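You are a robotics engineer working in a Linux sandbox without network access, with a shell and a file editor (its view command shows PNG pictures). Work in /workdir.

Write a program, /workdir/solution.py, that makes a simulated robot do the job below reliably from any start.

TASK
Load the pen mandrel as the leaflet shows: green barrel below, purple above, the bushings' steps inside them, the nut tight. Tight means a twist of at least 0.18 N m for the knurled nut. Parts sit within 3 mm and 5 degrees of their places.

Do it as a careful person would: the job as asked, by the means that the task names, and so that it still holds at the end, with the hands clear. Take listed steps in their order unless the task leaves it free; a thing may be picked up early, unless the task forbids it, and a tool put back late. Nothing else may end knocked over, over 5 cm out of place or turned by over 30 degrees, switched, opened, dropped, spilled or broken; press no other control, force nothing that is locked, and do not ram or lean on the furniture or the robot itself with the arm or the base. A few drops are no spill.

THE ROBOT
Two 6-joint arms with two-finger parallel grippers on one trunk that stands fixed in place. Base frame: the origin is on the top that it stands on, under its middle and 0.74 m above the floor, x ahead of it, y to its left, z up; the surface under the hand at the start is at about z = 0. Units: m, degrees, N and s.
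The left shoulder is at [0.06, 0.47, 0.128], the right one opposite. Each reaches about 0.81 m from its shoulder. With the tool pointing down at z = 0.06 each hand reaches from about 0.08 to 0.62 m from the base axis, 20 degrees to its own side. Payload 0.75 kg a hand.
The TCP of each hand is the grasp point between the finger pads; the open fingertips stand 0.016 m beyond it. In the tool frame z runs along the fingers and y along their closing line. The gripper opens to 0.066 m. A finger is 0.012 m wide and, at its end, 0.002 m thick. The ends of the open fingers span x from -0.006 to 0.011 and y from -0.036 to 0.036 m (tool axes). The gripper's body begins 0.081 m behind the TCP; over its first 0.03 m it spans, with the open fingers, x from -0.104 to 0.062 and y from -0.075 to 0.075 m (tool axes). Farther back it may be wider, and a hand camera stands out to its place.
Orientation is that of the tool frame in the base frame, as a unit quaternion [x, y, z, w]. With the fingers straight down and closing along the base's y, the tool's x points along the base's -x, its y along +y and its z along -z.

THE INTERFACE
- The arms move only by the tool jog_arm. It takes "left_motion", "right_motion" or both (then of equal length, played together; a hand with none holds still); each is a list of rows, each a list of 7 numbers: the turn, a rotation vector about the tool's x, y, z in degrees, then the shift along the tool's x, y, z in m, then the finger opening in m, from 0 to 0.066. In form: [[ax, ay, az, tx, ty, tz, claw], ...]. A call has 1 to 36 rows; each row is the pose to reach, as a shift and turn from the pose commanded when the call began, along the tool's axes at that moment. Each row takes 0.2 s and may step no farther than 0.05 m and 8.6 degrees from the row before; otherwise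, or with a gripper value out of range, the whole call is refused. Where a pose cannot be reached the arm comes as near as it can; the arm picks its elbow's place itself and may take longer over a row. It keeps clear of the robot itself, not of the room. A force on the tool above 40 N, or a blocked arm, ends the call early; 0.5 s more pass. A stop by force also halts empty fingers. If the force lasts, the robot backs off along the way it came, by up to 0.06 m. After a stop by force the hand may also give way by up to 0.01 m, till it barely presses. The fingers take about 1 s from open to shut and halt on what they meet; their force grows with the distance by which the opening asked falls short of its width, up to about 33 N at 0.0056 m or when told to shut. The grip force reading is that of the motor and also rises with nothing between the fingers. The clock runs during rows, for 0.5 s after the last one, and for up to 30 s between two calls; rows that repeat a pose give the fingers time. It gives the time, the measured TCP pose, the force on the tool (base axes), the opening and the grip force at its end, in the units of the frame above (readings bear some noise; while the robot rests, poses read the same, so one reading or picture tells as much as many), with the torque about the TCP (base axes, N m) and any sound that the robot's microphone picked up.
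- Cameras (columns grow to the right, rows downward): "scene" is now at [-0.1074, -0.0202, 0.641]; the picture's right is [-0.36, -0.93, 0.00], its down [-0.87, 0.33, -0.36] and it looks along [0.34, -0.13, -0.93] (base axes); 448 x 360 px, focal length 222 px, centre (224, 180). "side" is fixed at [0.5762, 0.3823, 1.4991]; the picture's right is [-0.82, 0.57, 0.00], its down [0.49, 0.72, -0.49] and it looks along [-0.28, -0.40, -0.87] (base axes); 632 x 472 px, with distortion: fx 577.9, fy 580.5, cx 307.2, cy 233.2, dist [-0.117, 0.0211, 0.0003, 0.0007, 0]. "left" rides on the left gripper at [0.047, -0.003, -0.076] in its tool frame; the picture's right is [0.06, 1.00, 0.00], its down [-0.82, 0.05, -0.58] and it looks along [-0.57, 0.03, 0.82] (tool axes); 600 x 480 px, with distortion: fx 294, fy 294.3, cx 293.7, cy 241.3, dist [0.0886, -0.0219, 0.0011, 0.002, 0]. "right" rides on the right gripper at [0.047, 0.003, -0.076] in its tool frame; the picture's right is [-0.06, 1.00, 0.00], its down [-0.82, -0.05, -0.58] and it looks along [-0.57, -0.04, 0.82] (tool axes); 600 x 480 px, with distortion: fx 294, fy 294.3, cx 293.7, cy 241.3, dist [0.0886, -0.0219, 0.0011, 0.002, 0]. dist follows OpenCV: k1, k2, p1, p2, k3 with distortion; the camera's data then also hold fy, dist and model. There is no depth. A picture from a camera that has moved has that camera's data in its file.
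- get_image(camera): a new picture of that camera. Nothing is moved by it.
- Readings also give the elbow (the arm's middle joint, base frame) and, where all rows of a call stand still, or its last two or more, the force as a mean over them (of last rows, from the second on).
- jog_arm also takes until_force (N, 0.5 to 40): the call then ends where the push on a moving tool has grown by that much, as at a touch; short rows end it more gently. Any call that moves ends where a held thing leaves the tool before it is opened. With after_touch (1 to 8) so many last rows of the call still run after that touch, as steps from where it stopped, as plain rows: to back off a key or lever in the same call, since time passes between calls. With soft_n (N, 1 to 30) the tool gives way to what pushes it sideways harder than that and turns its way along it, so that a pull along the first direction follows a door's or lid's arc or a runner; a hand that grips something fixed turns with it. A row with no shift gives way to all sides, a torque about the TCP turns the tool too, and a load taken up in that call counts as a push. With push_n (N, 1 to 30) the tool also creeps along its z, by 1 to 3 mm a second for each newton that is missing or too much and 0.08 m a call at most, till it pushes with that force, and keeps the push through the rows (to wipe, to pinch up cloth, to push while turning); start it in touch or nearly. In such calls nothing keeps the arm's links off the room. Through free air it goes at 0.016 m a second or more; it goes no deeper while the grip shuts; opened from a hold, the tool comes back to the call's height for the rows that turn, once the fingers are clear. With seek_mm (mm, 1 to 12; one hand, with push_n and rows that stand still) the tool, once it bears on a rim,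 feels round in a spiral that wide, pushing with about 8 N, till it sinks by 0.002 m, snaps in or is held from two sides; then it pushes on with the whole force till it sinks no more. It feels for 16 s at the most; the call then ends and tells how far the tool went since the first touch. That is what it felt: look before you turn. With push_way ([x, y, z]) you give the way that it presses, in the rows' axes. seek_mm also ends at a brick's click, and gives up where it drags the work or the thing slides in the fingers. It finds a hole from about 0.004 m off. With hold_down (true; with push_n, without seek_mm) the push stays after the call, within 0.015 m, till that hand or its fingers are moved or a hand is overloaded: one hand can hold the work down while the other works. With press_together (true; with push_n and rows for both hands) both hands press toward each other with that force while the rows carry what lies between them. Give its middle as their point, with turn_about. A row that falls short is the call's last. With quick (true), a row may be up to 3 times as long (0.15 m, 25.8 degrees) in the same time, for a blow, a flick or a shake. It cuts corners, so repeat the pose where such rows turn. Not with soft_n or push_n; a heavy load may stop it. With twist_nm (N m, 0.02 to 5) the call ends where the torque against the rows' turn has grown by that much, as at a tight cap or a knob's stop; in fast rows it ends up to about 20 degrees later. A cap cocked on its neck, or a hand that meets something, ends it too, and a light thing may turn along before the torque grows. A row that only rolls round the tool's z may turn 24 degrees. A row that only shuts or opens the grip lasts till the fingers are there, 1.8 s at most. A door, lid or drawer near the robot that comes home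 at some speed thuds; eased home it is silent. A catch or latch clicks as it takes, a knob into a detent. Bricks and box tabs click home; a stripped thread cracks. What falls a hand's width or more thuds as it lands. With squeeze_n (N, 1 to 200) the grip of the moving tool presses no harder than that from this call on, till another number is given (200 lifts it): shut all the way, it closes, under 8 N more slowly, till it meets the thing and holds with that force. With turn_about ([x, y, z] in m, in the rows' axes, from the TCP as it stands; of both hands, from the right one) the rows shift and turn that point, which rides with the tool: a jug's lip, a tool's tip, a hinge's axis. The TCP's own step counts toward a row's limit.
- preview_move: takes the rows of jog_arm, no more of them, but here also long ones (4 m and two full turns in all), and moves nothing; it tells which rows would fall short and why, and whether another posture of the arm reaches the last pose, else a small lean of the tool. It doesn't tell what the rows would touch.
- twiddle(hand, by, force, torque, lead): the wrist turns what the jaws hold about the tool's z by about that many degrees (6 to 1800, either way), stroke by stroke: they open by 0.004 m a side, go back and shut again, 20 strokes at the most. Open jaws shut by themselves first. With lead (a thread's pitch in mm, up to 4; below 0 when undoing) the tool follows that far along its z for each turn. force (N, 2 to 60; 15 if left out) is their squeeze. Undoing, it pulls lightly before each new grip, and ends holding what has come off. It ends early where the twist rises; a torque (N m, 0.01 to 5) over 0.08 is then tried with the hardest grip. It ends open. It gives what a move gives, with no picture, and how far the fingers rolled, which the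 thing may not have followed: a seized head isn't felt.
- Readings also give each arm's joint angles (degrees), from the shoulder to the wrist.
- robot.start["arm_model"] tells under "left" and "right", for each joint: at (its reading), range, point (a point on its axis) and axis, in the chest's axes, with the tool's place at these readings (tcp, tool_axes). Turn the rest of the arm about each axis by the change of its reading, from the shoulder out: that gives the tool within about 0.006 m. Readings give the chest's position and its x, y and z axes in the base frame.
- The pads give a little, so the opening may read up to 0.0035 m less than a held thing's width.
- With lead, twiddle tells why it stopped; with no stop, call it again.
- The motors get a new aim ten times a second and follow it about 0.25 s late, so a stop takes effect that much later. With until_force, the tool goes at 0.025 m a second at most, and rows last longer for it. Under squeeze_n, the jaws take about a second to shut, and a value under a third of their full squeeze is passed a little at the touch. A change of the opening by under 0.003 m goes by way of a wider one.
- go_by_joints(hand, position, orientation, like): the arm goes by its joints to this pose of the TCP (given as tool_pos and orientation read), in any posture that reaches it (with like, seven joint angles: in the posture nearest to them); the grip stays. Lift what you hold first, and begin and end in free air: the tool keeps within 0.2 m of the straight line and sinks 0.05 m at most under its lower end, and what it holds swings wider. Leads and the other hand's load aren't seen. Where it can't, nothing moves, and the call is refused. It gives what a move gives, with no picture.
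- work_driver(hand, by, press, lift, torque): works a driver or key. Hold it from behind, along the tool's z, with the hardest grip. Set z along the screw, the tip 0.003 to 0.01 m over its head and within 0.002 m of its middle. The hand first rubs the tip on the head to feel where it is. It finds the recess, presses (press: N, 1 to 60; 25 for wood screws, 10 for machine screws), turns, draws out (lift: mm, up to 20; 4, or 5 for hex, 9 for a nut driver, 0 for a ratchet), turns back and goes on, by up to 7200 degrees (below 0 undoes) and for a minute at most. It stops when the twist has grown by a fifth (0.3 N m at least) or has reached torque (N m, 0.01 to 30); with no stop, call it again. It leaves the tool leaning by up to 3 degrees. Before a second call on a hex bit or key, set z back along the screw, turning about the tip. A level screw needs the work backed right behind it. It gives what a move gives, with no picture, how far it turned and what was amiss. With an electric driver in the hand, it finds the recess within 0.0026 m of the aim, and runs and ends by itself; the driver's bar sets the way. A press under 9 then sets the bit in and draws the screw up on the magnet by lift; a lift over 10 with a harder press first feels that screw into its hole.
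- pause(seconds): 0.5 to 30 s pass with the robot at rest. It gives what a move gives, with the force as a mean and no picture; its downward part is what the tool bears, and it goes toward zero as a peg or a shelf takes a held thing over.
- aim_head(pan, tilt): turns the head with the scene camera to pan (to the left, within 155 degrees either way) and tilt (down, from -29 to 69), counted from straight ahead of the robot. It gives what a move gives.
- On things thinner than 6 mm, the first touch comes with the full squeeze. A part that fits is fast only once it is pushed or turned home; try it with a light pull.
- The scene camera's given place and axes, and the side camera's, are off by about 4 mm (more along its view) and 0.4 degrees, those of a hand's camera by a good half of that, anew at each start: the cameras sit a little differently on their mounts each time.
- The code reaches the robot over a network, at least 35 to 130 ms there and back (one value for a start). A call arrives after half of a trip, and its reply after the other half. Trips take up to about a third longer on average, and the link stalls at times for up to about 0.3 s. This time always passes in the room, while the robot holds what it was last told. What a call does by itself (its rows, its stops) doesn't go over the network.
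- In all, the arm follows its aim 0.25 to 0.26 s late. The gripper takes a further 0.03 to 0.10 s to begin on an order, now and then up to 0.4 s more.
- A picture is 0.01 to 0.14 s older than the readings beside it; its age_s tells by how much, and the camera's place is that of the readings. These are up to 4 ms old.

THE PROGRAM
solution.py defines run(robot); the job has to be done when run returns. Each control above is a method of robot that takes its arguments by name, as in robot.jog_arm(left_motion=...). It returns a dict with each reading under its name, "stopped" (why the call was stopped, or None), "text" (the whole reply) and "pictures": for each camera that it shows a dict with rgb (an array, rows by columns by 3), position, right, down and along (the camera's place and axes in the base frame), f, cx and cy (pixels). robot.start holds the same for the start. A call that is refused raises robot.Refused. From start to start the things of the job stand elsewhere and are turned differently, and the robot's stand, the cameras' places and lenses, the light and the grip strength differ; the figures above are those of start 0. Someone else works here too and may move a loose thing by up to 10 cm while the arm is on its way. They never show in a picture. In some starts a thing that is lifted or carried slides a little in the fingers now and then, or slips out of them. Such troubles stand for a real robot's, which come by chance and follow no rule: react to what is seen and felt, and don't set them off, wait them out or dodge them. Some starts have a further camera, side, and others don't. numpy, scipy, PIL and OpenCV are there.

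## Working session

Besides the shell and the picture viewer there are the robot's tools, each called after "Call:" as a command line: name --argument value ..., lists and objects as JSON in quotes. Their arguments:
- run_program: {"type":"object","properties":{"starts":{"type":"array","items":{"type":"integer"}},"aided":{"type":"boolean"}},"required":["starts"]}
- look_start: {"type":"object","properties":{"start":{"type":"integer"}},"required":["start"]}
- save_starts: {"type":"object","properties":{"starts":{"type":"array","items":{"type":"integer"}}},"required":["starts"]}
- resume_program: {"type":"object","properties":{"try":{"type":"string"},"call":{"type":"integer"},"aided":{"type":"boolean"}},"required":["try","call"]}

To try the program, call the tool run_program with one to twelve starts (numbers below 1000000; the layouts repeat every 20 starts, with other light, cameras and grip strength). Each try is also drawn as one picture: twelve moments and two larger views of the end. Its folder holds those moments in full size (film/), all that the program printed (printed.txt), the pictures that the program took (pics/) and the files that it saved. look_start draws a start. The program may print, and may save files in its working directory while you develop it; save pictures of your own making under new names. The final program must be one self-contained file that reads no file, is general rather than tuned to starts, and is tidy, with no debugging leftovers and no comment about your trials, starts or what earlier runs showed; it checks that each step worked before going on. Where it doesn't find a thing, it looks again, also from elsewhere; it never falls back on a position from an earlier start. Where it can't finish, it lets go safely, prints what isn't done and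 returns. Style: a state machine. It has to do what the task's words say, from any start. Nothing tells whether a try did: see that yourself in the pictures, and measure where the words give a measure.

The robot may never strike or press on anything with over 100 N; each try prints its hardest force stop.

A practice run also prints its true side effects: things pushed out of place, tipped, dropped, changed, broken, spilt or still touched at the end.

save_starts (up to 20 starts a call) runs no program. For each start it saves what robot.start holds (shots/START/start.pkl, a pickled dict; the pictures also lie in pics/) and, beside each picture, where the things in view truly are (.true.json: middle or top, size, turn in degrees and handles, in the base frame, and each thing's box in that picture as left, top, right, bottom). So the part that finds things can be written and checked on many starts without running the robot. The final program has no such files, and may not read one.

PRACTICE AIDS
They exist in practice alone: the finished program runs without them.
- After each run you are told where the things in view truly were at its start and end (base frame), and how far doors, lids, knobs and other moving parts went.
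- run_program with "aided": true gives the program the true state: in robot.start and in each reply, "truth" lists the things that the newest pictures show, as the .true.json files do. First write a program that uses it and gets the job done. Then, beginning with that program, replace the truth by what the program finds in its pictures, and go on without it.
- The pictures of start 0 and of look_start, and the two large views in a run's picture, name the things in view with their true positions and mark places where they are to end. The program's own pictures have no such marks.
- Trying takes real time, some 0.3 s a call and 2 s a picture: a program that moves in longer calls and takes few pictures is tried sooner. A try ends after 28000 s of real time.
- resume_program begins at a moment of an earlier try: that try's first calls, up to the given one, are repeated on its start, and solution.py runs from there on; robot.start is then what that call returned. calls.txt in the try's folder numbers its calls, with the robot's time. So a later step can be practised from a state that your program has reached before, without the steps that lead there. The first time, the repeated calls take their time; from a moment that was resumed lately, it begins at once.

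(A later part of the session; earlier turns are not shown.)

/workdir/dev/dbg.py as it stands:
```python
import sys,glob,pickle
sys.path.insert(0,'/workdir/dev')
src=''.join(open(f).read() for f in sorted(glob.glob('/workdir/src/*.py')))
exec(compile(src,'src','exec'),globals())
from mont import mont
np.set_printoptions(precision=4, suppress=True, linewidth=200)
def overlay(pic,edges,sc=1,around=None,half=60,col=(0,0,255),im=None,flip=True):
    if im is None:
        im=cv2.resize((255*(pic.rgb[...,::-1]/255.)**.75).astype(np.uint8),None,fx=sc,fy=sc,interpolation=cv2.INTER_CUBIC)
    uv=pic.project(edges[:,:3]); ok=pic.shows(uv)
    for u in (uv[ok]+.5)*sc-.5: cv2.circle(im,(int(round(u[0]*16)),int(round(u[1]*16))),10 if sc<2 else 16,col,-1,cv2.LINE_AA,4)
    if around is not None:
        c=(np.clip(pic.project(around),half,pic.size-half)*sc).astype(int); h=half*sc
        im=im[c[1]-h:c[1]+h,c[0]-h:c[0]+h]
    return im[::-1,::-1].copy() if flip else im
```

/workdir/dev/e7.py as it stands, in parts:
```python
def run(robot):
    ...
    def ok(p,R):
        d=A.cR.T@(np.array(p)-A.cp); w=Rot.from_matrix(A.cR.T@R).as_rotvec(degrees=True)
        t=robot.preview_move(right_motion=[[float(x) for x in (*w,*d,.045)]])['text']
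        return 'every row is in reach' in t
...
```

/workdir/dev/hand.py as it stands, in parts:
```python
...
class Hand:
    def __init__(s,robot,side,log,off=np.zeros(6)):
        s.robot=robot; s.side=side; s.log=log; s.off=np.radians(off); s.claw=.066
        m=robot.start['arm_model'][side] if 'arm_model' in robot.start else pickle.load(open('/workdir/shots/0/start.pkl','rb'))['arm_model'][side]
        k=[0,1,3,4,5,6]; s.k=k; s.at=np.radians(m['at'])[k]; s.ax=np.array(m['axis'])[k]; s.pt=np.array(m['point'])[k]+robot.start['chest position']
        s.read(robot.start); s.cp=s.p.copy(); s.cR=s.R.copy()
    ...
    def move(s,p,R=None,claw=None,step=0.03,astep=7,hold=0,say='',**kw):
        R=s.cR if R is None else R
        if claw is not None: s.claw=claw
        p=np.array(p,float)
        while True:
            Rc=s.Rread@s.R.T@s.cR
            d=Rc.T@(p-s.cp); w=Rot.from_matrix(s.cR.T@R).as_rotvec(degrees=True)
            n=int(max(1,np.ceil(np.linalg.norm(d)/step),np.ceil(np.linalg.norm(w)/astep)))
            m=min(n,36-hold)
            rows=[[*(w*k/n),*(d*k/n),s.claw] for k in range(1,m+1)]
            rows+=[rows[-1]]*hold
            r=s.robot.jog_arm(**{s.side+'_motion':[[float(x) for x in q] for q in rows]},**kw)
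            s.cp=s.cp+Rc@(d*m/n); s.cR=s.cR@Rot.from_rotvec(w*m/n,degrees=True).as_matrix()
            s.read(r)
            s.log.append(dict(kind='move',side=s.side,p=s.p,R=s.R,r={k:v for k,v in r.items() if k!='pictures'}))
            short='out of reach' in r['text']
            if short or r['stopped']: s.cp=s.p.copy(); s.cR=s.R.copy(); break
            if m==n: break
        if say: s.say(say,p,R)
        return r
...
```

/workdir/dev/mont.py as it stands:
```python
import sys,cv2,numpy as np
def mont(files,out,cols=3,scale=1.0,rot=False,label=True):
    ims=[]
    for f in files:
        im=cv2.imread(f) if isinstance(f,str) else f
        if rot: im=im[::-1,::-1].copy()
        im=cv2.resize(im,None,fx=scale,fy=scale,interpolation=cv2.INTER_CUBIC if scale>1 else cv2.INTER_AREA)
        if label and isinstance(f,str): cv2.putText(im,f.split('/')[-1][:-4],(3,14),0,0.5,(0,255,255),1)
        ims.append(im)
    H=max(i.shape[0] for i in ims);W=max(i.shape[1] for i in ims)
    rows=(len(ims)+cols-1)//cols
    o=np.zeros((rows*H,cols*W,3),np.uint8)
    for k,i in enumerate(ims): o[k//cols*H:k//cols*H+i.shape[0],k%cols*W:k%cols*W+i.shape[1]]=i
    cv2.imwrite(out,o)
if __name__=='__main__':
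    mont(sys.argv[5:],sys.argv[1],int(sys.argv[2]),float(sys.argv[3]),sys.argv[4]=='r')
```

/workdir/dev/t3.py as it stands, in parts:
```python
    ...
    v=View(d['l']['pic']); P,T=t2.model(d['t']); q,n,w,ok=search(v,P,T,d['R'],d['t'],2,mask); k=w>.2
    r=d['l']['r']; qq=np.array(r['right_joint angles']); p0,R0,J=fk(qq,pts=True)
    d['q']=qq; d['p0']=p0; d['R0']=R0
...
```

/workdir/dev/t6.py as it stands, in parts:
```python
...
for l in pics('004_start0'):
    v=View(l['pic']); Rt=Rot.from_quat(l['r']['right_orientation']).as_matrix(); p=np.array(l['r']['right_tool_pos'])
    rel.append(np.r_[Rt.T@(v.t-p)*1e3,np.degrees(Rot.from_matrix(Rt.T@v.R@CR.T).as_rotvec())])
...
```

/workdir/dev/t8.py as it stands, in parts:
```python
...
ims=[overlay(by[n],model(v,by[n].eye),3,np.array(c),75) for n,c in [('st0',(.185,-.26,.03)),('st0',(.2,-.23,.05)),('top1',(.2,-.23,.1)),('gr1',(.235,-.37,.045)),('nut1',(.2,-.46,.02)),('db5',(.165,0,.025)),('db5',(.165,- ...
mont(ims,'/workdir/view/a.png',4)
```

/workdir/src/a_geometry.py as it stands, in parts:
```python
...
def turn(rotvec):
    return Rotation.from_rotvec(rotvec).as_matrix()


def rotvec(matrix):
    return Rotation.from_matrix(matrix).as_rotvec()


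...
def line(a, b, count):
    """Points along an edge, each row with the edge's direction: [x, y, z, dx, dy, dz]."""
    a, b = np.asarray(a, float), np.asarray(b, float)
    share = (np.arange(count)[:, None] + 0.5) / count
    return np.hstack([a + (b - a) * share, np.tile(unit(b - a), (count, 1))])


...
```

Call:
run_program --starts '[1,2,3,6,14,16]'

```text
start 1: the program ran to its end; ended at 57 s after 99 calls; force stops 0; side effects: none; picture: runs/008_start1/film.png
truly, at the start (base frame, m): green pen barrel middle [0.235, -0.37, 0.041], turned 90.0 degrees; purple pen barrel middle [0.235, -0.09, 0.036], turned 90.0 degrees; knurled nut middle [0.2, -0.46, 0.023], turned -90.0 degrees; mandrel leaflet middle [0.404, -0.265, 0.133], turned -93.0 degrees; blue t-shirt middle [0.342, 0.233, 0.031]; mandrel stand middle [0.2, -0.23, 0.126], turned -90.0 degrees; red t-shirt middle [0.668, -0.323, 0.031]; mandrel parts board middle [0.2, -0.23, 0.013], turned -90.0 degrees; folded green t-shirt middle [0.095, 0.195, 0.031], turned -89.0 degrees; folded green t-shirt middle [0.105, 0.199, 0.01], turned -91.0 degrees
truly, at the end (base frame, m): end bushing middle [0.165, -0.4, 0.025], turned 90.0 degrees; green pen barrel middle [0.235, -0.37, 0.041], turned 90.0 degrees; purple pen barrel middle [0.235, -0.09, 0.036], turned 90.0 degrees; black spacer middle [0.165, -0.34, 0.024], turned 90.0 degrees; knurled nut middle [0.2, -0.46, 0.023], turned -90.0 degrees; mandrel stand middle [0.2, -0.23, 0.126], turned -90.0 degrees; mandrel parts board middle [0.2, -0.23, 0.013], turned -90.0 degrees; mandrel leaflet middle [0.404, -0.265, 0.133], turned -93.0 degrees; blue t-shirt middle [0.342, 0.233, 0.031]; folded green t-shirt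 middle [0.095, 0.195, 0.031], turned -89.0 degrees; folded green t-shirt middle [0.105, 0.199, 0.01], turned -91.0 degrees
-90 []
-60 []
-30 []
0 []
34 [-5, -10, -15, -20]
60 []
90 []
120 []
150 []

start 2: the program ran to its end; ended at 52 s after 54 calls; force stops 0; side effects: none; picture: runs/008_start2/film.png
truly, at the start (base frame, m): green pen barrel middle [0.235, -0.37, 0.041], turned 90.0 degrees; purple pen barrel middle [0.235, -0.09, 0.036], turned 90.0 degrees; knurled nut middle [0.2, -0.46, 0.023], turned -90.0 degrees; mandrel leaflet middle [0.419, -0.326, 0.133], turned -93.0 degrees; blue t-shirt middle [0.342, 0.233, 0.031]; mandrel stand middle [0.2, -0.23, 0.126], turned -90.0 degrees; mandrel parts board middle [0.2, -0.23, 0.013], turned -90.0 degrees; folded green t-shirt middle [0.095, 0.195, 0.031], turned -89.0 degrees
truly, at the end (base frame, m): end bushing middle [0.165, -0.4, 0.025], turned 90.0 degrees; green pen barrel middle [0.235, -0.37, 0.041], turned 90.0 degrees; purple pen barrel middle [0.235, -0.09, 0.036], turned 90.0 degrees; black spacer middle [0.165, -0.34, 0.024], turned 90.0 degrees; knurled nut middle [0.2, -0.46, 0.023], turned -90.0 degrees; mandrel stand middle [0.2, -0.23, 0.126], turned -90.0 degrees; mandrel parts board middle [0.2, -0.23, 0.013], turned -90.0 degrees; mandrel leaflet middle [0.419, -0.326, 0.133], turned -93.0 degrees; blue t-shirt middle [0.342, 0.233, 0.031]; folded green t-shirt middle [0.095, 0.195, 0.031], turned -89.0 degrees
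-90 
-60 
-30 
0 
34 
60 
90 
120 
150

start 3: the program ran to its end; ended at 54 s after 54 calls; force stops 0; side effects: none; picture: runs/008_start3/film.png
truly, at the start (base frame, m): green pen barrel middle [0.235, -0.37, 0.041], turned 90.0 degrees; purple pen barrel middle [0.235, -0.09, 0.036], turned 90.0 degrees; knurled nut middle [0.2, -0.46, 0.023], turned -90.0 degrees; mandrel leaflet middle [0.439, -0.282, 0.133], turned -95.0 degrees; blue t-shirt middle [0.342, 0.233, 0.031]; mandrel stand middle [0.2, -0.23, 0.126], turned -90.0 degrees; mandrel parts board middle [0.2, -0.23, 0.013], turned -90.0 degrees; folded green t-shirt middle [0.095, 0.195, 0.031], turned -89.0 degrees
truly, at the end (base frame, m): end bushing middle [0.165, -0.4, 0.025], turned 90.0 degrees; green pen barrel middle [0.235, -0.37, 0.041], turned 90.0 degrees; purple pen barrel middle [0.235, -0.09, 0.036], turned 90.0 degrees; black spacer middle [0.165, -0.34, 0.024], turned 90.0 degrees; knurled nut middle [0.2, -0.46, 0.023], turned -90.0 degrees; mandrel stand middle [0.2, -0.23, 0.126], turned -90.0 degrees; mandrel parts board middle [0.2, -0.23, 0.013], turned -90.0 degrees; mandrel leaflet middle [0.439, -0.282, 0.133], turned -95.0 degrees; blue t-shirt middle [0.342, 0.233, 0.031]; folded green t-shirt middle [0.095, 0.195, 0.031], turned -89.0 degrees
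-90 
-60 
-30 
0 
34 
60 
90 
120 
150

start 6: the program ran to its end; ended at 54 s after 54 calls; force stops 0; side effects: none; picture: runs/008_start6/film.png
truly, at the start (base frame, m): green pen barrel middle [0.235, -0.37, 0.041], turned 90.0 degrees; purple pen barrel middle [0.235, -0.09, 0.036], turned 90.0 degrees; knurled nut middle [0.2, -0.46, 0.023], turned -90.0 degrees; mandrel leaflet middle [0.436, -0.315, 0.133], turned -97.0 degrees; blue t-shirt middle [0.342, 0.233, 0.031]; mandrel stand middle [0.2, -0.23, 0.126], turned -90.0 degrees; mandrel parts board middle [0.2, -0.23, 0.013], turned -90.0 degrees; folded green t-shirt middle [0.095, 0.195, 0.031], turned -89.0 degrees
truly, at the end (base frame, m): end bushing middle [0.165, -0.4, 0.025], turned 90.0 degrees; green pen barrel middle [0.235, -0.37, 0.041], turned 90.0 degrees; purple pen barrel middle [0.235, -0.09, 0.036], turned 90.0 degrees; black spacer middle [0.165, -0.34, 0.024], turned 90.0 degrees; knurled nut middle [0.2, -0.46, 0.023], turned -90.0 degrees; mandrel stand middle [0.2, -0.23, 0.126], turned -90.0 degrees; mandrel parts board middle [0.2, -0.23, 0.013], turned -90.0 degrees; mandrel leaflet middle [0.436, -0.315, 0.133], turned -97.0 degrees; blue t-shirt middle [0.342, 0.233, 0.031]; folded green t-shirt middle [0.095, 0.195, 0.031], turned -89.0 degrees
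-90 
-60 
-30 
0 
34 
60 
90 
120 
150

start 14: the program ran to its end; ended at 53 s after 54 calls; force stops 0; side effects: none; picture: runs/008_start14/film.png
truly, at the start (base frame, m): black spacer middle [0.165, -0.12, 0.024], turned 90.0 degrees; green pen barrel middle [0.235, -0.37, 0.041], turned 90.0 degrees; purple pen barrel middle [0.235, -0.09, 0.036], turned 90.0 degrees; black spacer middle [0.165, -0.34, 0.024], turned 90.0 degrees; knurled nut middle [0.2, -0.46, 0.023], turned -90.0 degrees; mandrel leaflet middle [0.405, -0.276, 0.133], turned -86.0 degrees; blue t-shirt middle [0.342, 0.233, 0.031]; mandrel stand middle [0.2, -0.23, 0.126], turned -90.0 degrees; mandrel parts board middle [0.2, -0.23, 0.013], turned -90.0 degrees; folded green t-shirt middle [0.095, 0.195, 0.031], turned -89.0 degrees
truly, at the end (base frame, m): black spacer middle [0.165, -0.12, 0.024], turned 90.0 degrees; end bushing middle [0.165, -0.4, 0.025], turned 90.0 degrees; green pen barrel middle [0.235, -0.37, 0.041], turned 90.0 degrees; purple pen barrel middle [0.235, -0.09, 0.036], turned 90.0 degrees; black spacer middle [0.165, -0.34, 0.024], turned 90.0 degrees; knurled nut middle [0.2, -0.46, 0.023], turned -90.0 degrees; mandrel stand middle [0.2, -0.23, 0.126], turned -90.0 degrees; mandrel parts board middle [0.2, -0.23, 0.013], turned -90.0 degrees; mandrel leaflet middle [0.405, -0.276, 0.133], turned -86.0 degrees; blue t-shirt middle [0.342, 0.233, 0.031]; folded green t-shirt middle [0.095, 0.195, 0.031], turned -89.0 degrees
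-90 
-60 
-30 
0 
34 
60 
90 
120 
150

start 16: the program ran to its end; ended at 58 s after 54 calls; force stops 0; side effects: none; picture: runs/008_start16/film.png
truly, at the start (base frame, m): black spacer middle [0.165, -0.12, 0.024], turned 90.0 degrees; end bushing middle [0.165, -0.4, 0.025], turned 90.0 degrees; green pen barrel middle [0.235, -0.37, 0.041], turned 90.0 degrees; double bushing middle [0.165, 0.0, 0.03], turned 90.0 degrees; purple pen barrel middle [0.235, -0.09, 0.036], turned 90.0 degrees; end bushing middle [0.165, -0.06, 0.027], turned 90.0 degrees; black spacer middle [0.165, -0.34, 0.024], turned 90.0 degrees; knurled nut middle [0.2, -0.46, 0.023], turned -90.0 degrees; mandrel leaflet middle [0.441, -0.316, 0.133], turned -87.0 degrees; blue t-shirt middle [0.342, 0.233, 0.031]; mandrel stand middle [0.2, -0.23, 0.126], turned -90.0 degrees; red t-shirt middle [0.668, -0.323, 0.031]; mandrel parts board middle [0.2, -0.23, 0.013], turned -90.0 degrees; folded green t-shirt middle [0.095, 0.195, 0.031], turned -89.0 degrees; folded green t-shirt middle [0.105, 0.199, 0.01], turned -91.0 degrees
truly, at the end (base frame, m): black spacer middle [0.165, -0.12, 0.024], turned 90.0 degrees; end bushing middle [0.165, -0.4, 0.025], turned 90.0 degrees; green pen barrel middle [0.235, -0.37, 0.041], turned 90.0 degrees; double bushing middle [0.165, 0.0, 0.03], turned 90.0 degrees; purple pen barrel middle [0.235, -0.09, 0.036], turned 90.0 degrees; end bushing middle [0.165, -0.06, 0.027], turned 90.0 degrees; black spacer middle [0.165, -0.34, 0.024], turned 90.0 degrees; knurled nut middle [0.2, -0.46, 0.023], turned -90.0 degrees; mandrel stand middle [0.2, -0.23, 0.126], turned -90.0 degrees; mandrel parts board middle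 [0.2, -0.23, 0.013], turned -90.0 degrees; mandrel leaflet middle [0.441, -0.316, 0.133], turned -87.0 degrees; blue t-shirt middle [0.342, 0.233, 0.031]; folded green t-shirt middle [0.095, 0.195, 0.031], turned -89.0 degrees; folded green t-shirt middle [0.105, 0.199, 0.01], turned -91.0 degrees
-90 
-60 
-30 
0 
34 
60 
90 
120 
150
```

```bash
ls /workdir/runs
```

```text
002_start0
003_start0
004_start0
005_start0
006_start0
007_start0
008_start1
008_start14
008_start16
008_start2
008_start3
008_start6
```

```bash
cd /workdir && cat >> dev/dbg.py <<'E'
def load(run):
    L=pickle.load(open(f'/workdir/runs/{run}/log.pkl','rb'))
    for n,kw,r in L:
        for p in (r.get('pictures') or {}).values(): p['rgb']=cv2.imdecode(p['rgb'],1)
    return L
E
cat > dev/t10.py <<'E'
from dbg import *
import matplotlib; matplotlib.use('Agg'); import matplotlib.pyplot as plt
K=[0,1,3,4,5,6]
fig,ax=plt.subplots(4,6,figsize=(20,12))
for row,s in enumerate((1,2,6,14)):
    L=load(f'008_start{s}'); st=L[0][2]; m=st['arm_model']['right']
    at=np.radians(m['at'])[K]; AX=np.array(m['axis'])[K]; PT=np.array(m['point'])[K]+st['chest position']
    def jac(q,p):
        A=np.eye(3);t=np.zeros(3);J=[]
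        for i in range(6):
            a=A@AX[i]; o=A@PT[i]+t; J.append(np.r_[a,np.cross(a,p-o)]); Ri=turn(AX[i]*(q[i]-at[i])); t=t+A@(PT[i]-Ri@PT[i]); A=A@Ri
        return np.array(J).T
    cp=np.array(st['right_tool_pos']); cR=Rotation.from_quat(st['right_orientation']).as_matrix(); q0=at
    D=[]
    for n,kw,r in L[1:]:
        if n!='jog_arm': continue
        w=np.array(kw['right_motion'][-1]); cp=cp+cR@w[3:6]; cR=cR@turn(np.radians(w[:3]))
        if 'out of reach' in r['text']: print('short',s,len(D))
        p=np.array(r['right_tool_pos']); R=Rotation.from_quat(r['right_orientation']).as_matrix(); q=np.radians(r['right_joint angles'])[K]
        J=jac(q,p); lag=np.linalg.solve(J,np.r_[rotvec(cR@R.T),cp-p]); tau=J.T@np.r_[r['right_ft_torque'],r['right_ft_force']]
        D.append(np.r_[np.degrees(lag),tau,np.degrees(q-q0)]); q0=q
    D=np.array(D)
    for j in range(6):
        ax[row,j].scatter(D[:,j],D[:,6+j],c=np.clip(D[:,12+j],-1,1),cmap='coolwarm'); ax[row,j].grid()
plt.tight_layout(); plt.savefig('/workdir/view/a.png',dpi=80)
E
cd dev && python3 t10.py
```

```text
Traceback (most recent call last):
  File "/workdir/dev/t10.py", line 2, in <module>
    import matplotlib; matplotlib.use('Agg'); import matplotlib.pyplot as plt
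    ^^^^^^^^^^^^^^^^^
ModuleNotFoundError: No module named 'matplotlib'
```

```bash
cd /workdir && cat >> dev/dbg.py <<'E'
def scatter(x,y,c=None,W=300,H=240,title=''):
    im=np.full((H,W,3),255,np.uint8); x=np.asarray(x);y=np.asarray(y); mx=abs(x).max()*1.1+1e-9; my=abs(y).max()*1.1+1e-9
    cv2.line(im,(0,H//2),(W,H//2),(200,)*3); cv2.line(im,(W//2,0),(W//2,H),(200,)*3); cv2.rectangle(im,(0,0),(W-1,H-1),(0,0,0))
    for i in range(len(x)):
        k=0 if c is None else float(np.clip(c[i],-1,1))
        cv2.circle(im,(int(W/2*(1+x[i]/mx)),int(H/2*(1-y[i]/my))),3,(int(255*max(-k,0)),int(200*(1-abs(k))),int(255*max(k,0))),-1,cv2.LINE_AA)
    cv2.putText(im,f'{title} x{mx:.2f} y{my:.2f}',(3,14),0,.45,(0,0,0)); return im
E
cd dev && sed -i '/matplotlib/d; s/^fig,ax=.*/ims=[]/; s/ax\[row,j\].scatter.*/ims.append(scatter(D[:,j],D[:,6+j],D[:,12+j]*5,title=f"s{s} j{j}"))/; s/^plt.tight.*/mont(ims,"\/workdir\/view\/a.png",6)/' t10.py && python3 t10.py
```

```text
(no output)
```

View /workdir/view/a.png

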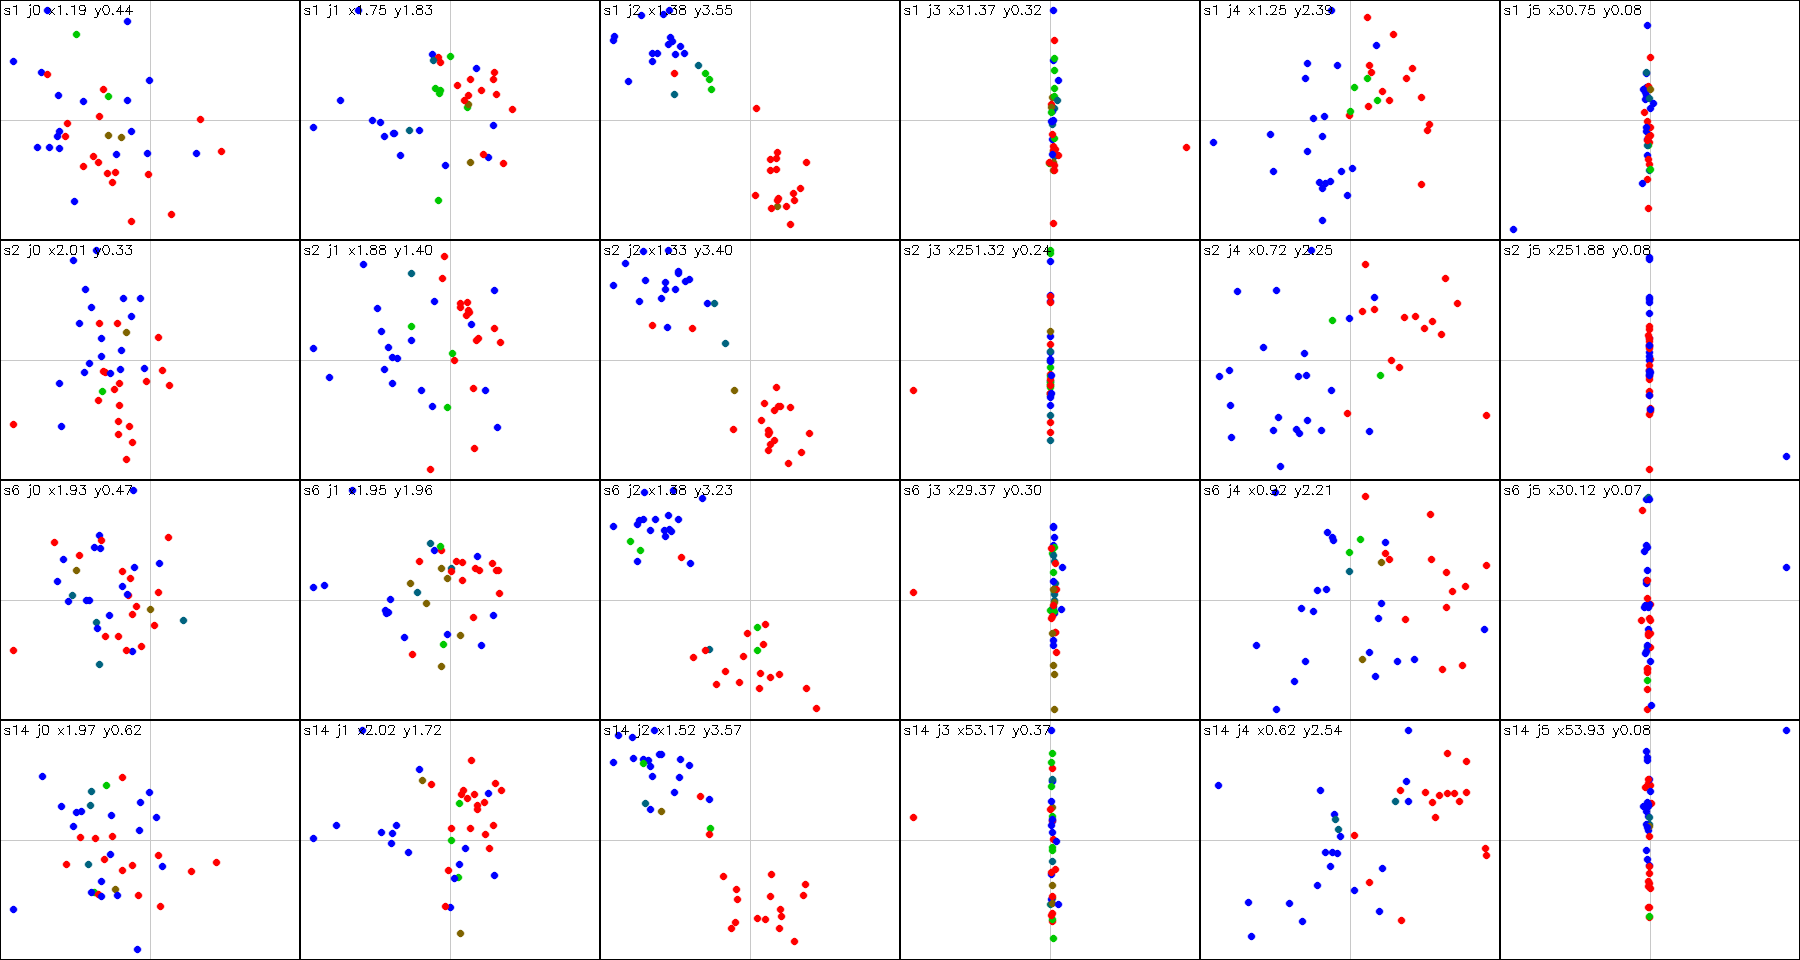

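```bash
cd /workdir/dev && cat > t10.py <<'E'
from dbg import *
K=[0,1,3,4,5,6]
for row,s in enumerate((1,14)):
    L=load(f'008_start{s}'); st=L[0][2]; m=st['arm_model']['right']
    at=np.radians(m['at'])[K]; AX=np.array(m['axis'])[K]; PT=np.array(m['point'])[K]+st['chest position']
    def jac(q,p):
        A=np.eye(3);t=np.zeros(3);J=[]
        for i in range(6):
            a=A@AX[i]; o=A@PT[i]+t; J.append(np.r_[a,np.cross(a,p-o)]); Ri=turn(AX[i]*(q[i]-at[i])); t=t+A@(PT[i]-Ri@PT[i]); A=A@Ri
        return np.array(J).T
    cp=np.array(st['right_tool_pos']); cR=Rotation.from_quat(st['right_orientation']).as_matrix(); q0=at
    print(cp,st['right_orientation'],st['right_joint angles'])
    for n,kw,r in L[1:]:
        if n!='jog_arm': continue
        w=np.array(kw['right_motion'][-1]); cp=cp+cR@w[3:6]; cR=cR@turn(np.radians(w[:3]))
        p=np.array(r['right_tool_pos']); R=Rotation.from_quat(r['right_orientation']).as_matrix(); q=np.radians(r['right_joint angles'])[K]
        J=jac(q,p); lag=np.linalg.solve(J,np.r_[rotvec(cR@R.T),cp-p]); tau=J.T@np.r_[r['right_ft_torque'],r['right_ft_force']]
        np.set_printoptions(formatter={'float':lambda x:f'{x:6.2f}'},linewidth=250)
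        print('q',' '.join(f'{x:4.0f}' for x in np.degrees(q)),'dq',np.degrees(q-q0).clip(-9,9),'lag',np.degrees(lag),'F',np.array(r['right_ft_force']),np.array(r['right_ft_torque'])); q0=q
E
python3 t10.py
```

```text
[ 0.3951 -0.4696  0.2032] [0.0, 1.0, -0.003, -0.007] [0.2, -3.8, 0.0, 99.2, -0.3, 85.4, 0.2]
q    5  -20  100   -0  102    5 dq [  4.69  -9.00   0.56   0.05   9.00   4.59] lag [ -0.01  -0.20  -0.69  -0.02   0.66   0.10] F [ -0.40  -0.90  -5.10] [  0.06  -0.16   0.01]
q   60  -15   95   -1  101   80 dq [  9.00   5.50  -5.10  -0.40  -1.10   9.00] lag [ -0.37   0.55  -1.26   0.67   0.22  -0.06] F [ -3.40  -5.20  -4.10] [ -0.17   0.19   0.03]
q   60  -15   94   -1  101    0 dq [  0.10   0.40  -0.40  -0.10   0.00  -9.00] lag [ -0.33   0.08  -0.69   0.54   0.15  -0.75] F [ -2.00  -3.90  -4.60] [  0.05  -0.01   0.01]
q   60  -15   94   -1  101  -80 dq [  0.00   0.00  -0.10   0.10   0.00  -9.00] lag [ -0.33   0.20  -0.70   0.51   0.23  -0.48] F [ -1.20  -1.30  -1.50] [ -0.05   0.01  -0.02]
q   71   13   62   -1  106   30 dq [  9.00   9.00  -9.00  -0.20   5.20   9.00] lag [ -0.34  -0.13  -0.74   0.77   0.14   0.10] F [ -3.40 -10.90  -7.20] [  0.23  -0.01   0.01]
q   71   13   84   -1   83   71 dq [  0.30   0.00   9.00  -0.10  -9.00   9.00] lag [ -0.15  -0.13   0.19   0.91  -0.23  -0.02] F [  1.70   2.10   3.60] [ -0.14   0.16   0.01]
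q   77   28   79   -1   74    0 dq [  6.30   9.00  -5.10   0.10  -8.60  -9.00] lag [  0.17  -0.11  -0.80   0.79  -0.16  -0.53] F [ -1.50  -9.70  -0.40] [ -0.22   0.04   0.01]
q   76   19   95   -1   68    0 dq [ -1.60  -9.00   9.00  -0.10  -6.30  -0.20] lag [ -0.02  -1.59   0.38   0.98  -0.23  -0.42] F [  3.10  10.40  -0.70] [ -0.16   0.04   0.02]
q   74    9  109   -1   63    0 dq [ -2.10  -9.00   9.00   0.00  -5.40   0.00] lag [ -0.18  -1.27   0.26   0.90  -0.02  -0.32] F [  1.60   8.50  -1.50] [ -0.21   0.09   0.01]
q   65   15   96   -1   69    0 dq [ -8.10   6.40  -9.00   0.00   6.20   0.00] lag [ -0.18   0.24  -1.00   0.89   0.36  -0.28] F [ -4.30  -8.70  -1.20] [  0.24  -0.04  -0.02]
q   70    9   70   -1  102   10 dq [  4.50  -5.90  -9.00   0.00   9.00   9.00] lag [ -0.65  -1.07  -1.12   0.95   0.64  -0.34] F [  0.20   0.00  -4.60] [  0.19   0.01   0.06]
q   60  -14   96   -1   98    0 dq [ -9.00  -9.00   9.00  -0.10  -3.80  -9.00] lag [ -0.73  -0.76   0.40   1.01   0.02  -0.85] F [  2.70   5.40   4.80] [ -0.20   0.10  -0.02]
q   60  -14   97   -1   99    0 dq [  0.00  -0.10   0.20  -0.40   1.30  -0.10] lag [ -0.59  -0.47   0.06   0.73  -0.00  -0.51] F [ -1.70  -0.80  -1.00] [  0.22  -0.04   0.02]
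q   61  -14   96   -1   99    3 dq [  0.80   0.00  -0.40   0.10  -0.20   2.40] lag [ -0.27  -0.12  -0.60   0.81  -0.35  -0.09] F [ -1.80  -4.60  -3.50] [ -0.14   0.07   0.01]
q   61  -15   98   -1   98    1 dq [ -0.70  -0.70   1.60   0.00  -1.10  -1.70] lag [ -0.87  -0.90   0.41   0.93  -0.16  -0.63] F [  3.10   6.80   4.80] [ -0.23   0.11  -0.04]
q   61  -14   94   -0   99    0 dq [  0.10   1.40  -4.10   0.80   1.20  -0.90] lag [ -0.23   0.22  -0.75   0.79   0.18  -0.50] F [ -2.90  -5.10  -5.30] [  0.16  -0.18  -0.06]
q   60  -14   98   -0   97    1 dq [ -0.40  -0.90   3.80   0.00  -1.70   0.80] lag [ -0.80  -0.66   0.34   0.78  -0.20  -0.46] F [  4.00   6.20   5.20] [ -0.17   0.10   0.00]
q   59  -15   96   -0   99   -0 dq [ -0.90  -0.10  -1.40   0.40   1.80  -1.20] lag [ -0.74  -0.20  -0.90   0.81   0.33  -0.80] F [ -1.50  -2.80  -5.80] [  0.16  -0.16  -0.02]
q   61  -14   96   -1   99    0 dq [  1.60   0.90  -0.10  -1.00   0.00   0.40] lag [ -0.41   0.37  -0.47   0.48   0.04  -0.42] F [ -1.20  -3.50  -3.70] [  0.08   0.02   0.04]
q   60  -14   96   -0   99   -0 dq [ -1.40  -0.40   0.10   0.70  -0.30  -0.60] lag [ -0.72  -0.65   0.26   0.92  -0.26  -0.79] F [  3.90   6.40   5.50] [ -0.24   0.04  -0.02]
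q   61  -15   97    0   99   -1 dq [  1.00  -0.50   0.40   0.40  -0.20  -0.10] lag [ -0.30  -0.81   0.20   0.82  -0.23  -0.20] F [  4.80   6.60   5.30] [ -0.25   0.03   0.03]
q   61  -15   97   -2   98   -0 dq [  0.60  -0.20   0.50  -1.80  -0.30   0.30] lag [ -0.40  -0.35   0.05   0.41  -0.07  -0.22] F [  3.20   5.60   4.90] [ -0.20   0.16   0.00]
q   62  -15   97   -1   98    2 dq [  0.60   0.00   0.00   1.00   0.00   1.90] lag [ -0.67  -0.11  -0.35   1.15   0.01  -0.33] F [ -0.50  -1.20  -2.60] [  0.04  -0.09  -0.02]
q   60  -15   97   -1   97    0 dq [ -1.40   0.10   0.00   0.00  -1.20  -1.40] lag [ -0.90   0.22  -0.37   0.98  -0.37  -0.84] F [ -1.30  -2.80  -1.70] [ -0.18   0.10  -0.02]
q   63  -15   97   -2   99    3 dq [  2.40   0.00   0.00  -1.40   1.90   2.50] lag [ -0.53  -0.16  -0.41   0.62   0.16  -0.57] F [ -0.70  -2.70  -4.10] [  0.27  -0.01   0.02]
q   62  -15   97   -1   97   -0 dq [ -1.20   0.10   0.30   0.80  -2.20  -3.10] lag [ -0.72   0.24   0.25   0.99  -0.31  -0.68] F [  0.70   0.50   3.40] [ -0.19   0.05   0.00]
q   60  -15   97    0   98   -0 dq [ -1.70   0.00  -0.20   1.80   0.70  -0.10] lag [ -0.82   0.00  -0.85   0.95   0.27  -0.71] F [ -2.80  -1.80  -5.10] [ -0.02  -0.08  -0.03]
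q   60  -14   97   -1   98    1 dq [  0.60   0.40  -0.60  -1.20   0.40   1.50] lag [ -0.45   0.17  -0.71   0.53   0.16  -0.23] F [ -2.70  -5.80  -5.00] [  0.20  -0.02   0.03]
q   60  -55  136   -1   44    0 dq [ -0.20  -9.00   9.00  -0.10  -9.00  -0.70] lag [ -1.09  -0.06   0.25   1.67  -0.64  -1.44] F [  0.60   2.90   5.00] [ -0.13   0.00  -0.02]
q   60  -56  153   -0   27   -0 dq [ -0.60  -0.60   9.00   0.70  -9.00  -0.80] lag [ -0.60   0.45   0.19   1.73  -0.67  -1.36] F [  0.80  -0.70   3.00] [ -0.16   0.09  -0.04]
q   60  -43  168    2    1   -3 dq [ -0.20   9.00   9.00   2.50  -9.00  -2.80] lag [ -0.15   0.63   0.52  28.52  -1.14 -27.95] F [  0.60   0.20   3.00] [ -0.11   0.01   0.06]
q   60  -56  138   -1   43   -0 dq [  0.40  -9.00  -9.00  -2.90   9.00   3.10] lag [ -0.82   0.31  -1.24   1.70   0.52  -1.17] F [ -1.90  -1.90  -5.20] [  0.11  -0.06   0.00]
q   30  -37  113   -0  104   30 dq [ -9.00   9.00  -9.00   0.30   9.00   9.00] lag [ -0.53   0.73  -0.90   0.40   0.60   0.03] F [ -3.10  -1.00  -5.20] [  0.02  -0.22  -0.04]
q   30  -38  134   -0   84   30 dq [ -0.40  -1.40   9.00   0.10  -9.00   0.00] lag [ -0.01   0.51   0.24   0.23  -0.36   0.09] F [  3.00   2.50   2.40] [ -0.15   0.07   0.03]
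q   51  -30  147   -1   63    0 dq [  9.00   7.80   9.00  -0.40  -9.00  -9.00] lag [  0.57   0.40   0.24   0.50  -0.21   0.20] F [  0.90   0.10   4.20] [ -0.14   0.15  -0.01]
q   30  -25  140   -0   65   -0 dq [ -9.00   5.40  -7.00   0.20   1.70  -0.10] lag [ -0.27   0.51  -0.73   0.47   0.47  -0.06] F [ -4.30  -3.10  -3.50] [  0.16  -0.18  -0.01]
q   33  -40  153   -0   67    0 dq [  3.20  -9.00   9.00   0.00   2.40   0.10] lag [  0.40  -0.58   0.47   0.41   0.59   0.02] F [  4.40   3.00   0.50] [  0.12  -0.19  -0.02]
q    4  -38  152    0   66   -1 dq [ -9.00   2.90  -0.80   0.50  -1.30  -0.70] lag [  0.37   0.52  -0.64  -0.13  -0.11   0.70] F [ -4.20  -1.10  -2.00] [  0.02   0.24  -0.01]
[  0.40  -0.47   0.20] [0.0, 1.0, -0.001, -0.008] [0.2, -3.8, 0.0, 99.2, -0.1, 85.5, 0.1]
q    4  -20  100   -0  102    4 dq [  4.13  -9.00   0.37  -0.08   9.00   4.07] lag [  0.54  -0.41  -0.50   0.10   0.56   0.56] F [ -0.10  -0.60  -5.00] [ -0.07  -0.19  -0.02]
q   61  -15   94   -1  101   80 dq [  9.00   5.50  -5.40  -0.60  -0.70   9.00] lag [ -0.92   0.32  -0.61   0.78  -0.54  -0.35] F [ -2.40  -4.20  -4.50] [ -0.16   0.13   0.02]
q   61  -14   94   -1  101    1 dq [ -0.10   0.30  -0.20  -0.20  -0.40  -9.00] lag [ -0.81   0.03  -0.41   0.95  -0.06  -1.05] F [ -1.30  -3.00  -2.90] [  0.14   0.02  -0.02]
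q   60  -14   94   -1  101  -79 dq [ -0.10   0.00   0.00   0.00  -0.10  -9.00] lag [ -0.77   0.01  -0.40   1.01  -0.05  -0.97] F [ -1.50  -0.40  -0.60] [ -0.02  -0.02  -0.05]
q   70   13   62   -1  106   30 dq [  9.00   9.00  -9.00   0.10   4.90   9.00] lag [ -0.15   0.28  -1.33   0.86   0.40   0.20] F [ -2.90  -9.80  -7.10] [  0.16  -0.10  -0.03]
q   71   13   84   -1   83   71 dq [  0.50   0.10   9.00   0.10  -9.00   9.00] lag [ -0.23   0.14  -0.14   0.88  -0.07  -0.10] F [  1.10   1.90   3.80] [ -0.19  -0.02   0.04]
q   77   28   79   -1   74    0 dq [  6.40   9.00  -5.20   0.00  -8.90  -9.00] lag [  0.13  -0.24  -0.97   0.87   0.24  -0.44] F [ -1.70 -10.30  -0.10] [ -0.21   0.12  -0.02]
q   76   19   94   -1   68    0 dq [ -1.50  -9.00   9.00   0.00  -5.80  -0.10] lag [ -0.14  -1.83   0.45   0.85  -0.41  -0.33] F [  2.60  10.60  -1.10] [ -0.13   0.10  -0.02]
q   73    9  109   -1   63    0 dq [ -2.50  -9.00   9.00  -0.30  -5.50   0.20] lag [ -0.01  -1.52   0.29   1.06  -0.19  -0.39] F [  2.00   9.10  -1.60] [ -0.12   0.09  -0.04]
q   65   15   96   -1   69    0 dq [ -7.90   6.30  -9.00   0.00   6.00  -0.20] lag [ -0.16   0.18  -1.19   1.11   0.48  -0.19] F [ -2.60  -8.90  -1.30] [  0.13  -0.13   0.02]
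q   70   10   70   -1  102    9 dq [  4.20  -5.90  -9.00   0.20   9.00   9.00] lag [ -0.36  -1.18  -1.01   0.90   0.56  -0.06] F [ -0.40   0.90  -4.10] [  0.18   0.00   0.05]
q   61  -14   97   -1   98    1 dq [ -8.40  -9.00   9.00   0.00  -3.80  -8.30] lag [ -1.41  -0.78   0.31   0.94   0.02  -1.29] F [  2.10   6.10   4.10] [ -0.13   0.14   0.00]
q   60  -14   96   -1   99    1 dq [ -0.80   0.20  -1.10   0.10   0.80  -0.30] lag [ -1.16   0.36  -1.08   0.84   0.43  -0.97] F [ -3.60  -4.80  -5.60] [  0.14  -0.15  -0.02]
q   60  -13   94   -0  101    0 dq [ -0.70   0.90  -1.30   0.70   2.00  -0.60] lag [ -0.96   0.16  -0.89   0.75   0.37  -0.76] F [ -3.60  -4.80  -6.30] [  0.15  -0.17  -0.05]
q   60  -14   97   -1   98    2 dq [  0.80  -1.30   2.90  -0.70  -2.80   1.50] lag [ -0.50  -0.92   0.32   0.63  -0.42  -0.33] F [  3.80   6.60   4.20] [ -0.13   0.15   0.01]
q   60  -16   98   -2   98    1 dq [  0.00  -1.30   1.10  -0.80  -0.40  -0.60] lag [ -0.73  -0.71   0.07   0.53   0.12  -0.77] F [  5.00   6.40   3.80] [ -0.05   0.11   0.01]
q   59  -14   97   -1   98   -2 dq [ -1.40   1.30  -1.00   0.40   0.30  -2.50] lag [ -0.76   0.46  -1.18   0.99   0.40  -0.68] F [ -2.30  -5.50  -5.60] [  0.12  -0.16  -0.01]
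q   59  -14   97   -1   98   -1 dq [ -0.30   0.10  -0.40   0.00   0.40   0.30] lag [ -0.90  -0.37  -0.77   0.66   0.02  -0.41] F [ -1.20  -1.10  -4.60] [  0.20  -0.06   0.03]
q   59  -16   98   -0   97   -2 dq [  0.10  -1.70   1.20   0.70  -1.20  -0.40] lag [ -0.45  -0.78   0.16   1.04  -0.25  -0.67] F [  4.80   6.10   4.50] [ -0.20   0.06  -0.01]
q   60  -16   96   -0  100   -0 dq [  0.60   0.30  -1.70   0.00   2.80   1.10] lag [ -0.60   0.37  -1.03   0.72   0.31  -0.55] F [ -2.60  -5.30  -5.50] [  0.16  -0.03   0.03]
q   60  -16   97   -0   98   -1 dq [  0.30   0.00   0.50   0.00  -1.90  -0.30] lag [ -0.68   0.11  -0.13   1.01  -0.08  -1.14] F [  2.70   2.70   4.60] [ -0.18   0.06  -0.02]
q   62  -14   97   -1   98    1 dq [  2.30   1.30   0.10  -0.40  -0.10   1.90] lag [ -0.72   0.53  -0.89   0.79   0.19  -0.54] F [ -1.40  -2.80  -0.50] [ -0.13   0.15   0.04]
q   62  -15   98   -2   98    1 dq [ -0.10  -0.60   0.90  -0.90   0.20   0.00] lag [ -0.78  -0.56  -0.19   0.64   0.21  -0.00] F [  3.40   7.00   4.10] [  0.18  -0.01   0.05]
q   61  -15   98   -1   98    1 dq [ -1.00  -0.20   0.20   0.60  -0.10  -0.30] lag [ -1.00   0.20  -0.41   1.10  -0.06  -1.12] F [ -0.90  -0.60   0.80] [ -0.25   0.04  -0.06]
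q   60  -15   98   -1   97   -1 dq [ -0.60   0.00  -0.20   0.50  -0.80  -1.60] lag [ -0.64   0.13  -0.99   0.87  -0.12  -0.36] F [ -1.60  -4.00  -3.40] [ -0.19   0.04  -0.04]
q   60  -15   97   -1   98    0 dq [ -0.40   0.20  -0.50  -0.20   1.00   1.20] lag [ -0.64   0.28  -1.01   0.49   0.21  -0.35] F [ -2.20  -6.00  -4.60] [  0.21  -0.01   0.03]
q   61  -14   97   -1   97    2 dq [  1.40   0.50  -0.10   0.10  -0.80   1.30] lag [ -0.36   0.47  -1.06   0.76   0.24  -0.44] F [ -1.20  -3.00  -1.30] [ -0.21  -0.02  -0.04]
q   61  -14   97   -2   98    2 dq [  0.00   0.20   0.00  -0.80   0.30  -0.10] lag [ -0.57   0.23  -1.08   0.65   0.45  -0.35] F [ -3.50  -4.00  -5.50] [  0.22  -0.03  -0.01]
q   61  -55  136   -2   44    1 dq [ -0.50  -9.00   9.00  -0.30  -9.00  -0.50] lag [ -1.79   0.01  -0.15   2.85  -0.13  -2.35] F [  2.20   0.70   5.30] [ -0.06   0.08   0.02]
q   60  -56  154   -1   27   -0 dq [ -1.20  -0.80   9.00   1.20  -9.00  -1.40] lag [ -0.42   0.60  -0.27   1.85  -0.05  -1.15] F [  1.10  -0.70   2.70] [ -0.12   0.11   0.03]
q   59  -43  168    2   -0   -3 dq [ -0.50   9.00   9.00   2.30  -9.00  -2.30] lag [  0.17  -0.06   0.21 -48.33   0.13  49.03] F [  0.50   0.00   4.20] [ -0.06   0.11  -0.03]
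q   60  -56  138   -1   43    0 dq [  0.90  -9.00  -9.00  -2.60   9.00   2.70] lag [ -1.10   0.52  -1.38   2.24   0.48  -1.65] F [ -0.80  -2.80  -4.80] [  0.13   0.01   0.05]
q   30  -37  113   -1  104   30 dq [ -9.00   9.00  -9.00   0.40   9.00   9.00] lag [ -0.51   0.59  -0.72   0.54   0.35  -0.04] F [ -2.60  -2.00  -5.60] [  0.07  -0.18   0.00]
q   30  -38  133   -1   84   30 dq [ -0.50  -1.00   9.00   0.00  -9.00   0.10] lag [ -0.13   0.12   0.56   0.60  -0.10  -0.19] F [  1.00   2.00   3.40] [ -0.06   0.10  -0.01]
q   51  -30  147   -1   63    1 dq [  9.00   7.70   9.00  -0.10  -9.00  -9.00] lag [  0.11  -0.02   0.22   0.80  -0.04  -0.76] F [  0.80   0.30   3.70] [ -0.16   0.15  -0.01]
q   30  -25  140   -1   65    0 dq [ -9.00   5.00  -7.00  -0.10   2.10  -0.40] lag [ -0.51   0.61  -0.91   0.80   0.34  -0.44] F [ -4.50  -1.70  -4.20] [  0.10  -0.13  -0.02]
q   33  -41  153   -0   68   -1 dq [  2.40  -9.00   9.00   0.30   2.60  -1.00] lag [  0.87   0.06   0.54   0.59   0.08   0.31] F [  3.20   1.20   1.30] [  0.03  -0.26  -0.03]
q    4  -38  152   -0   65   -0 dq [ -9.00   3.30  -0.70   0.30  -2.10   0.20] lag [  0.09   0.70  -0.71   0.26   0.23   0.25] F [ -5.30   0.30  -1.80] [ -0.03   0.19   0.03]
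```

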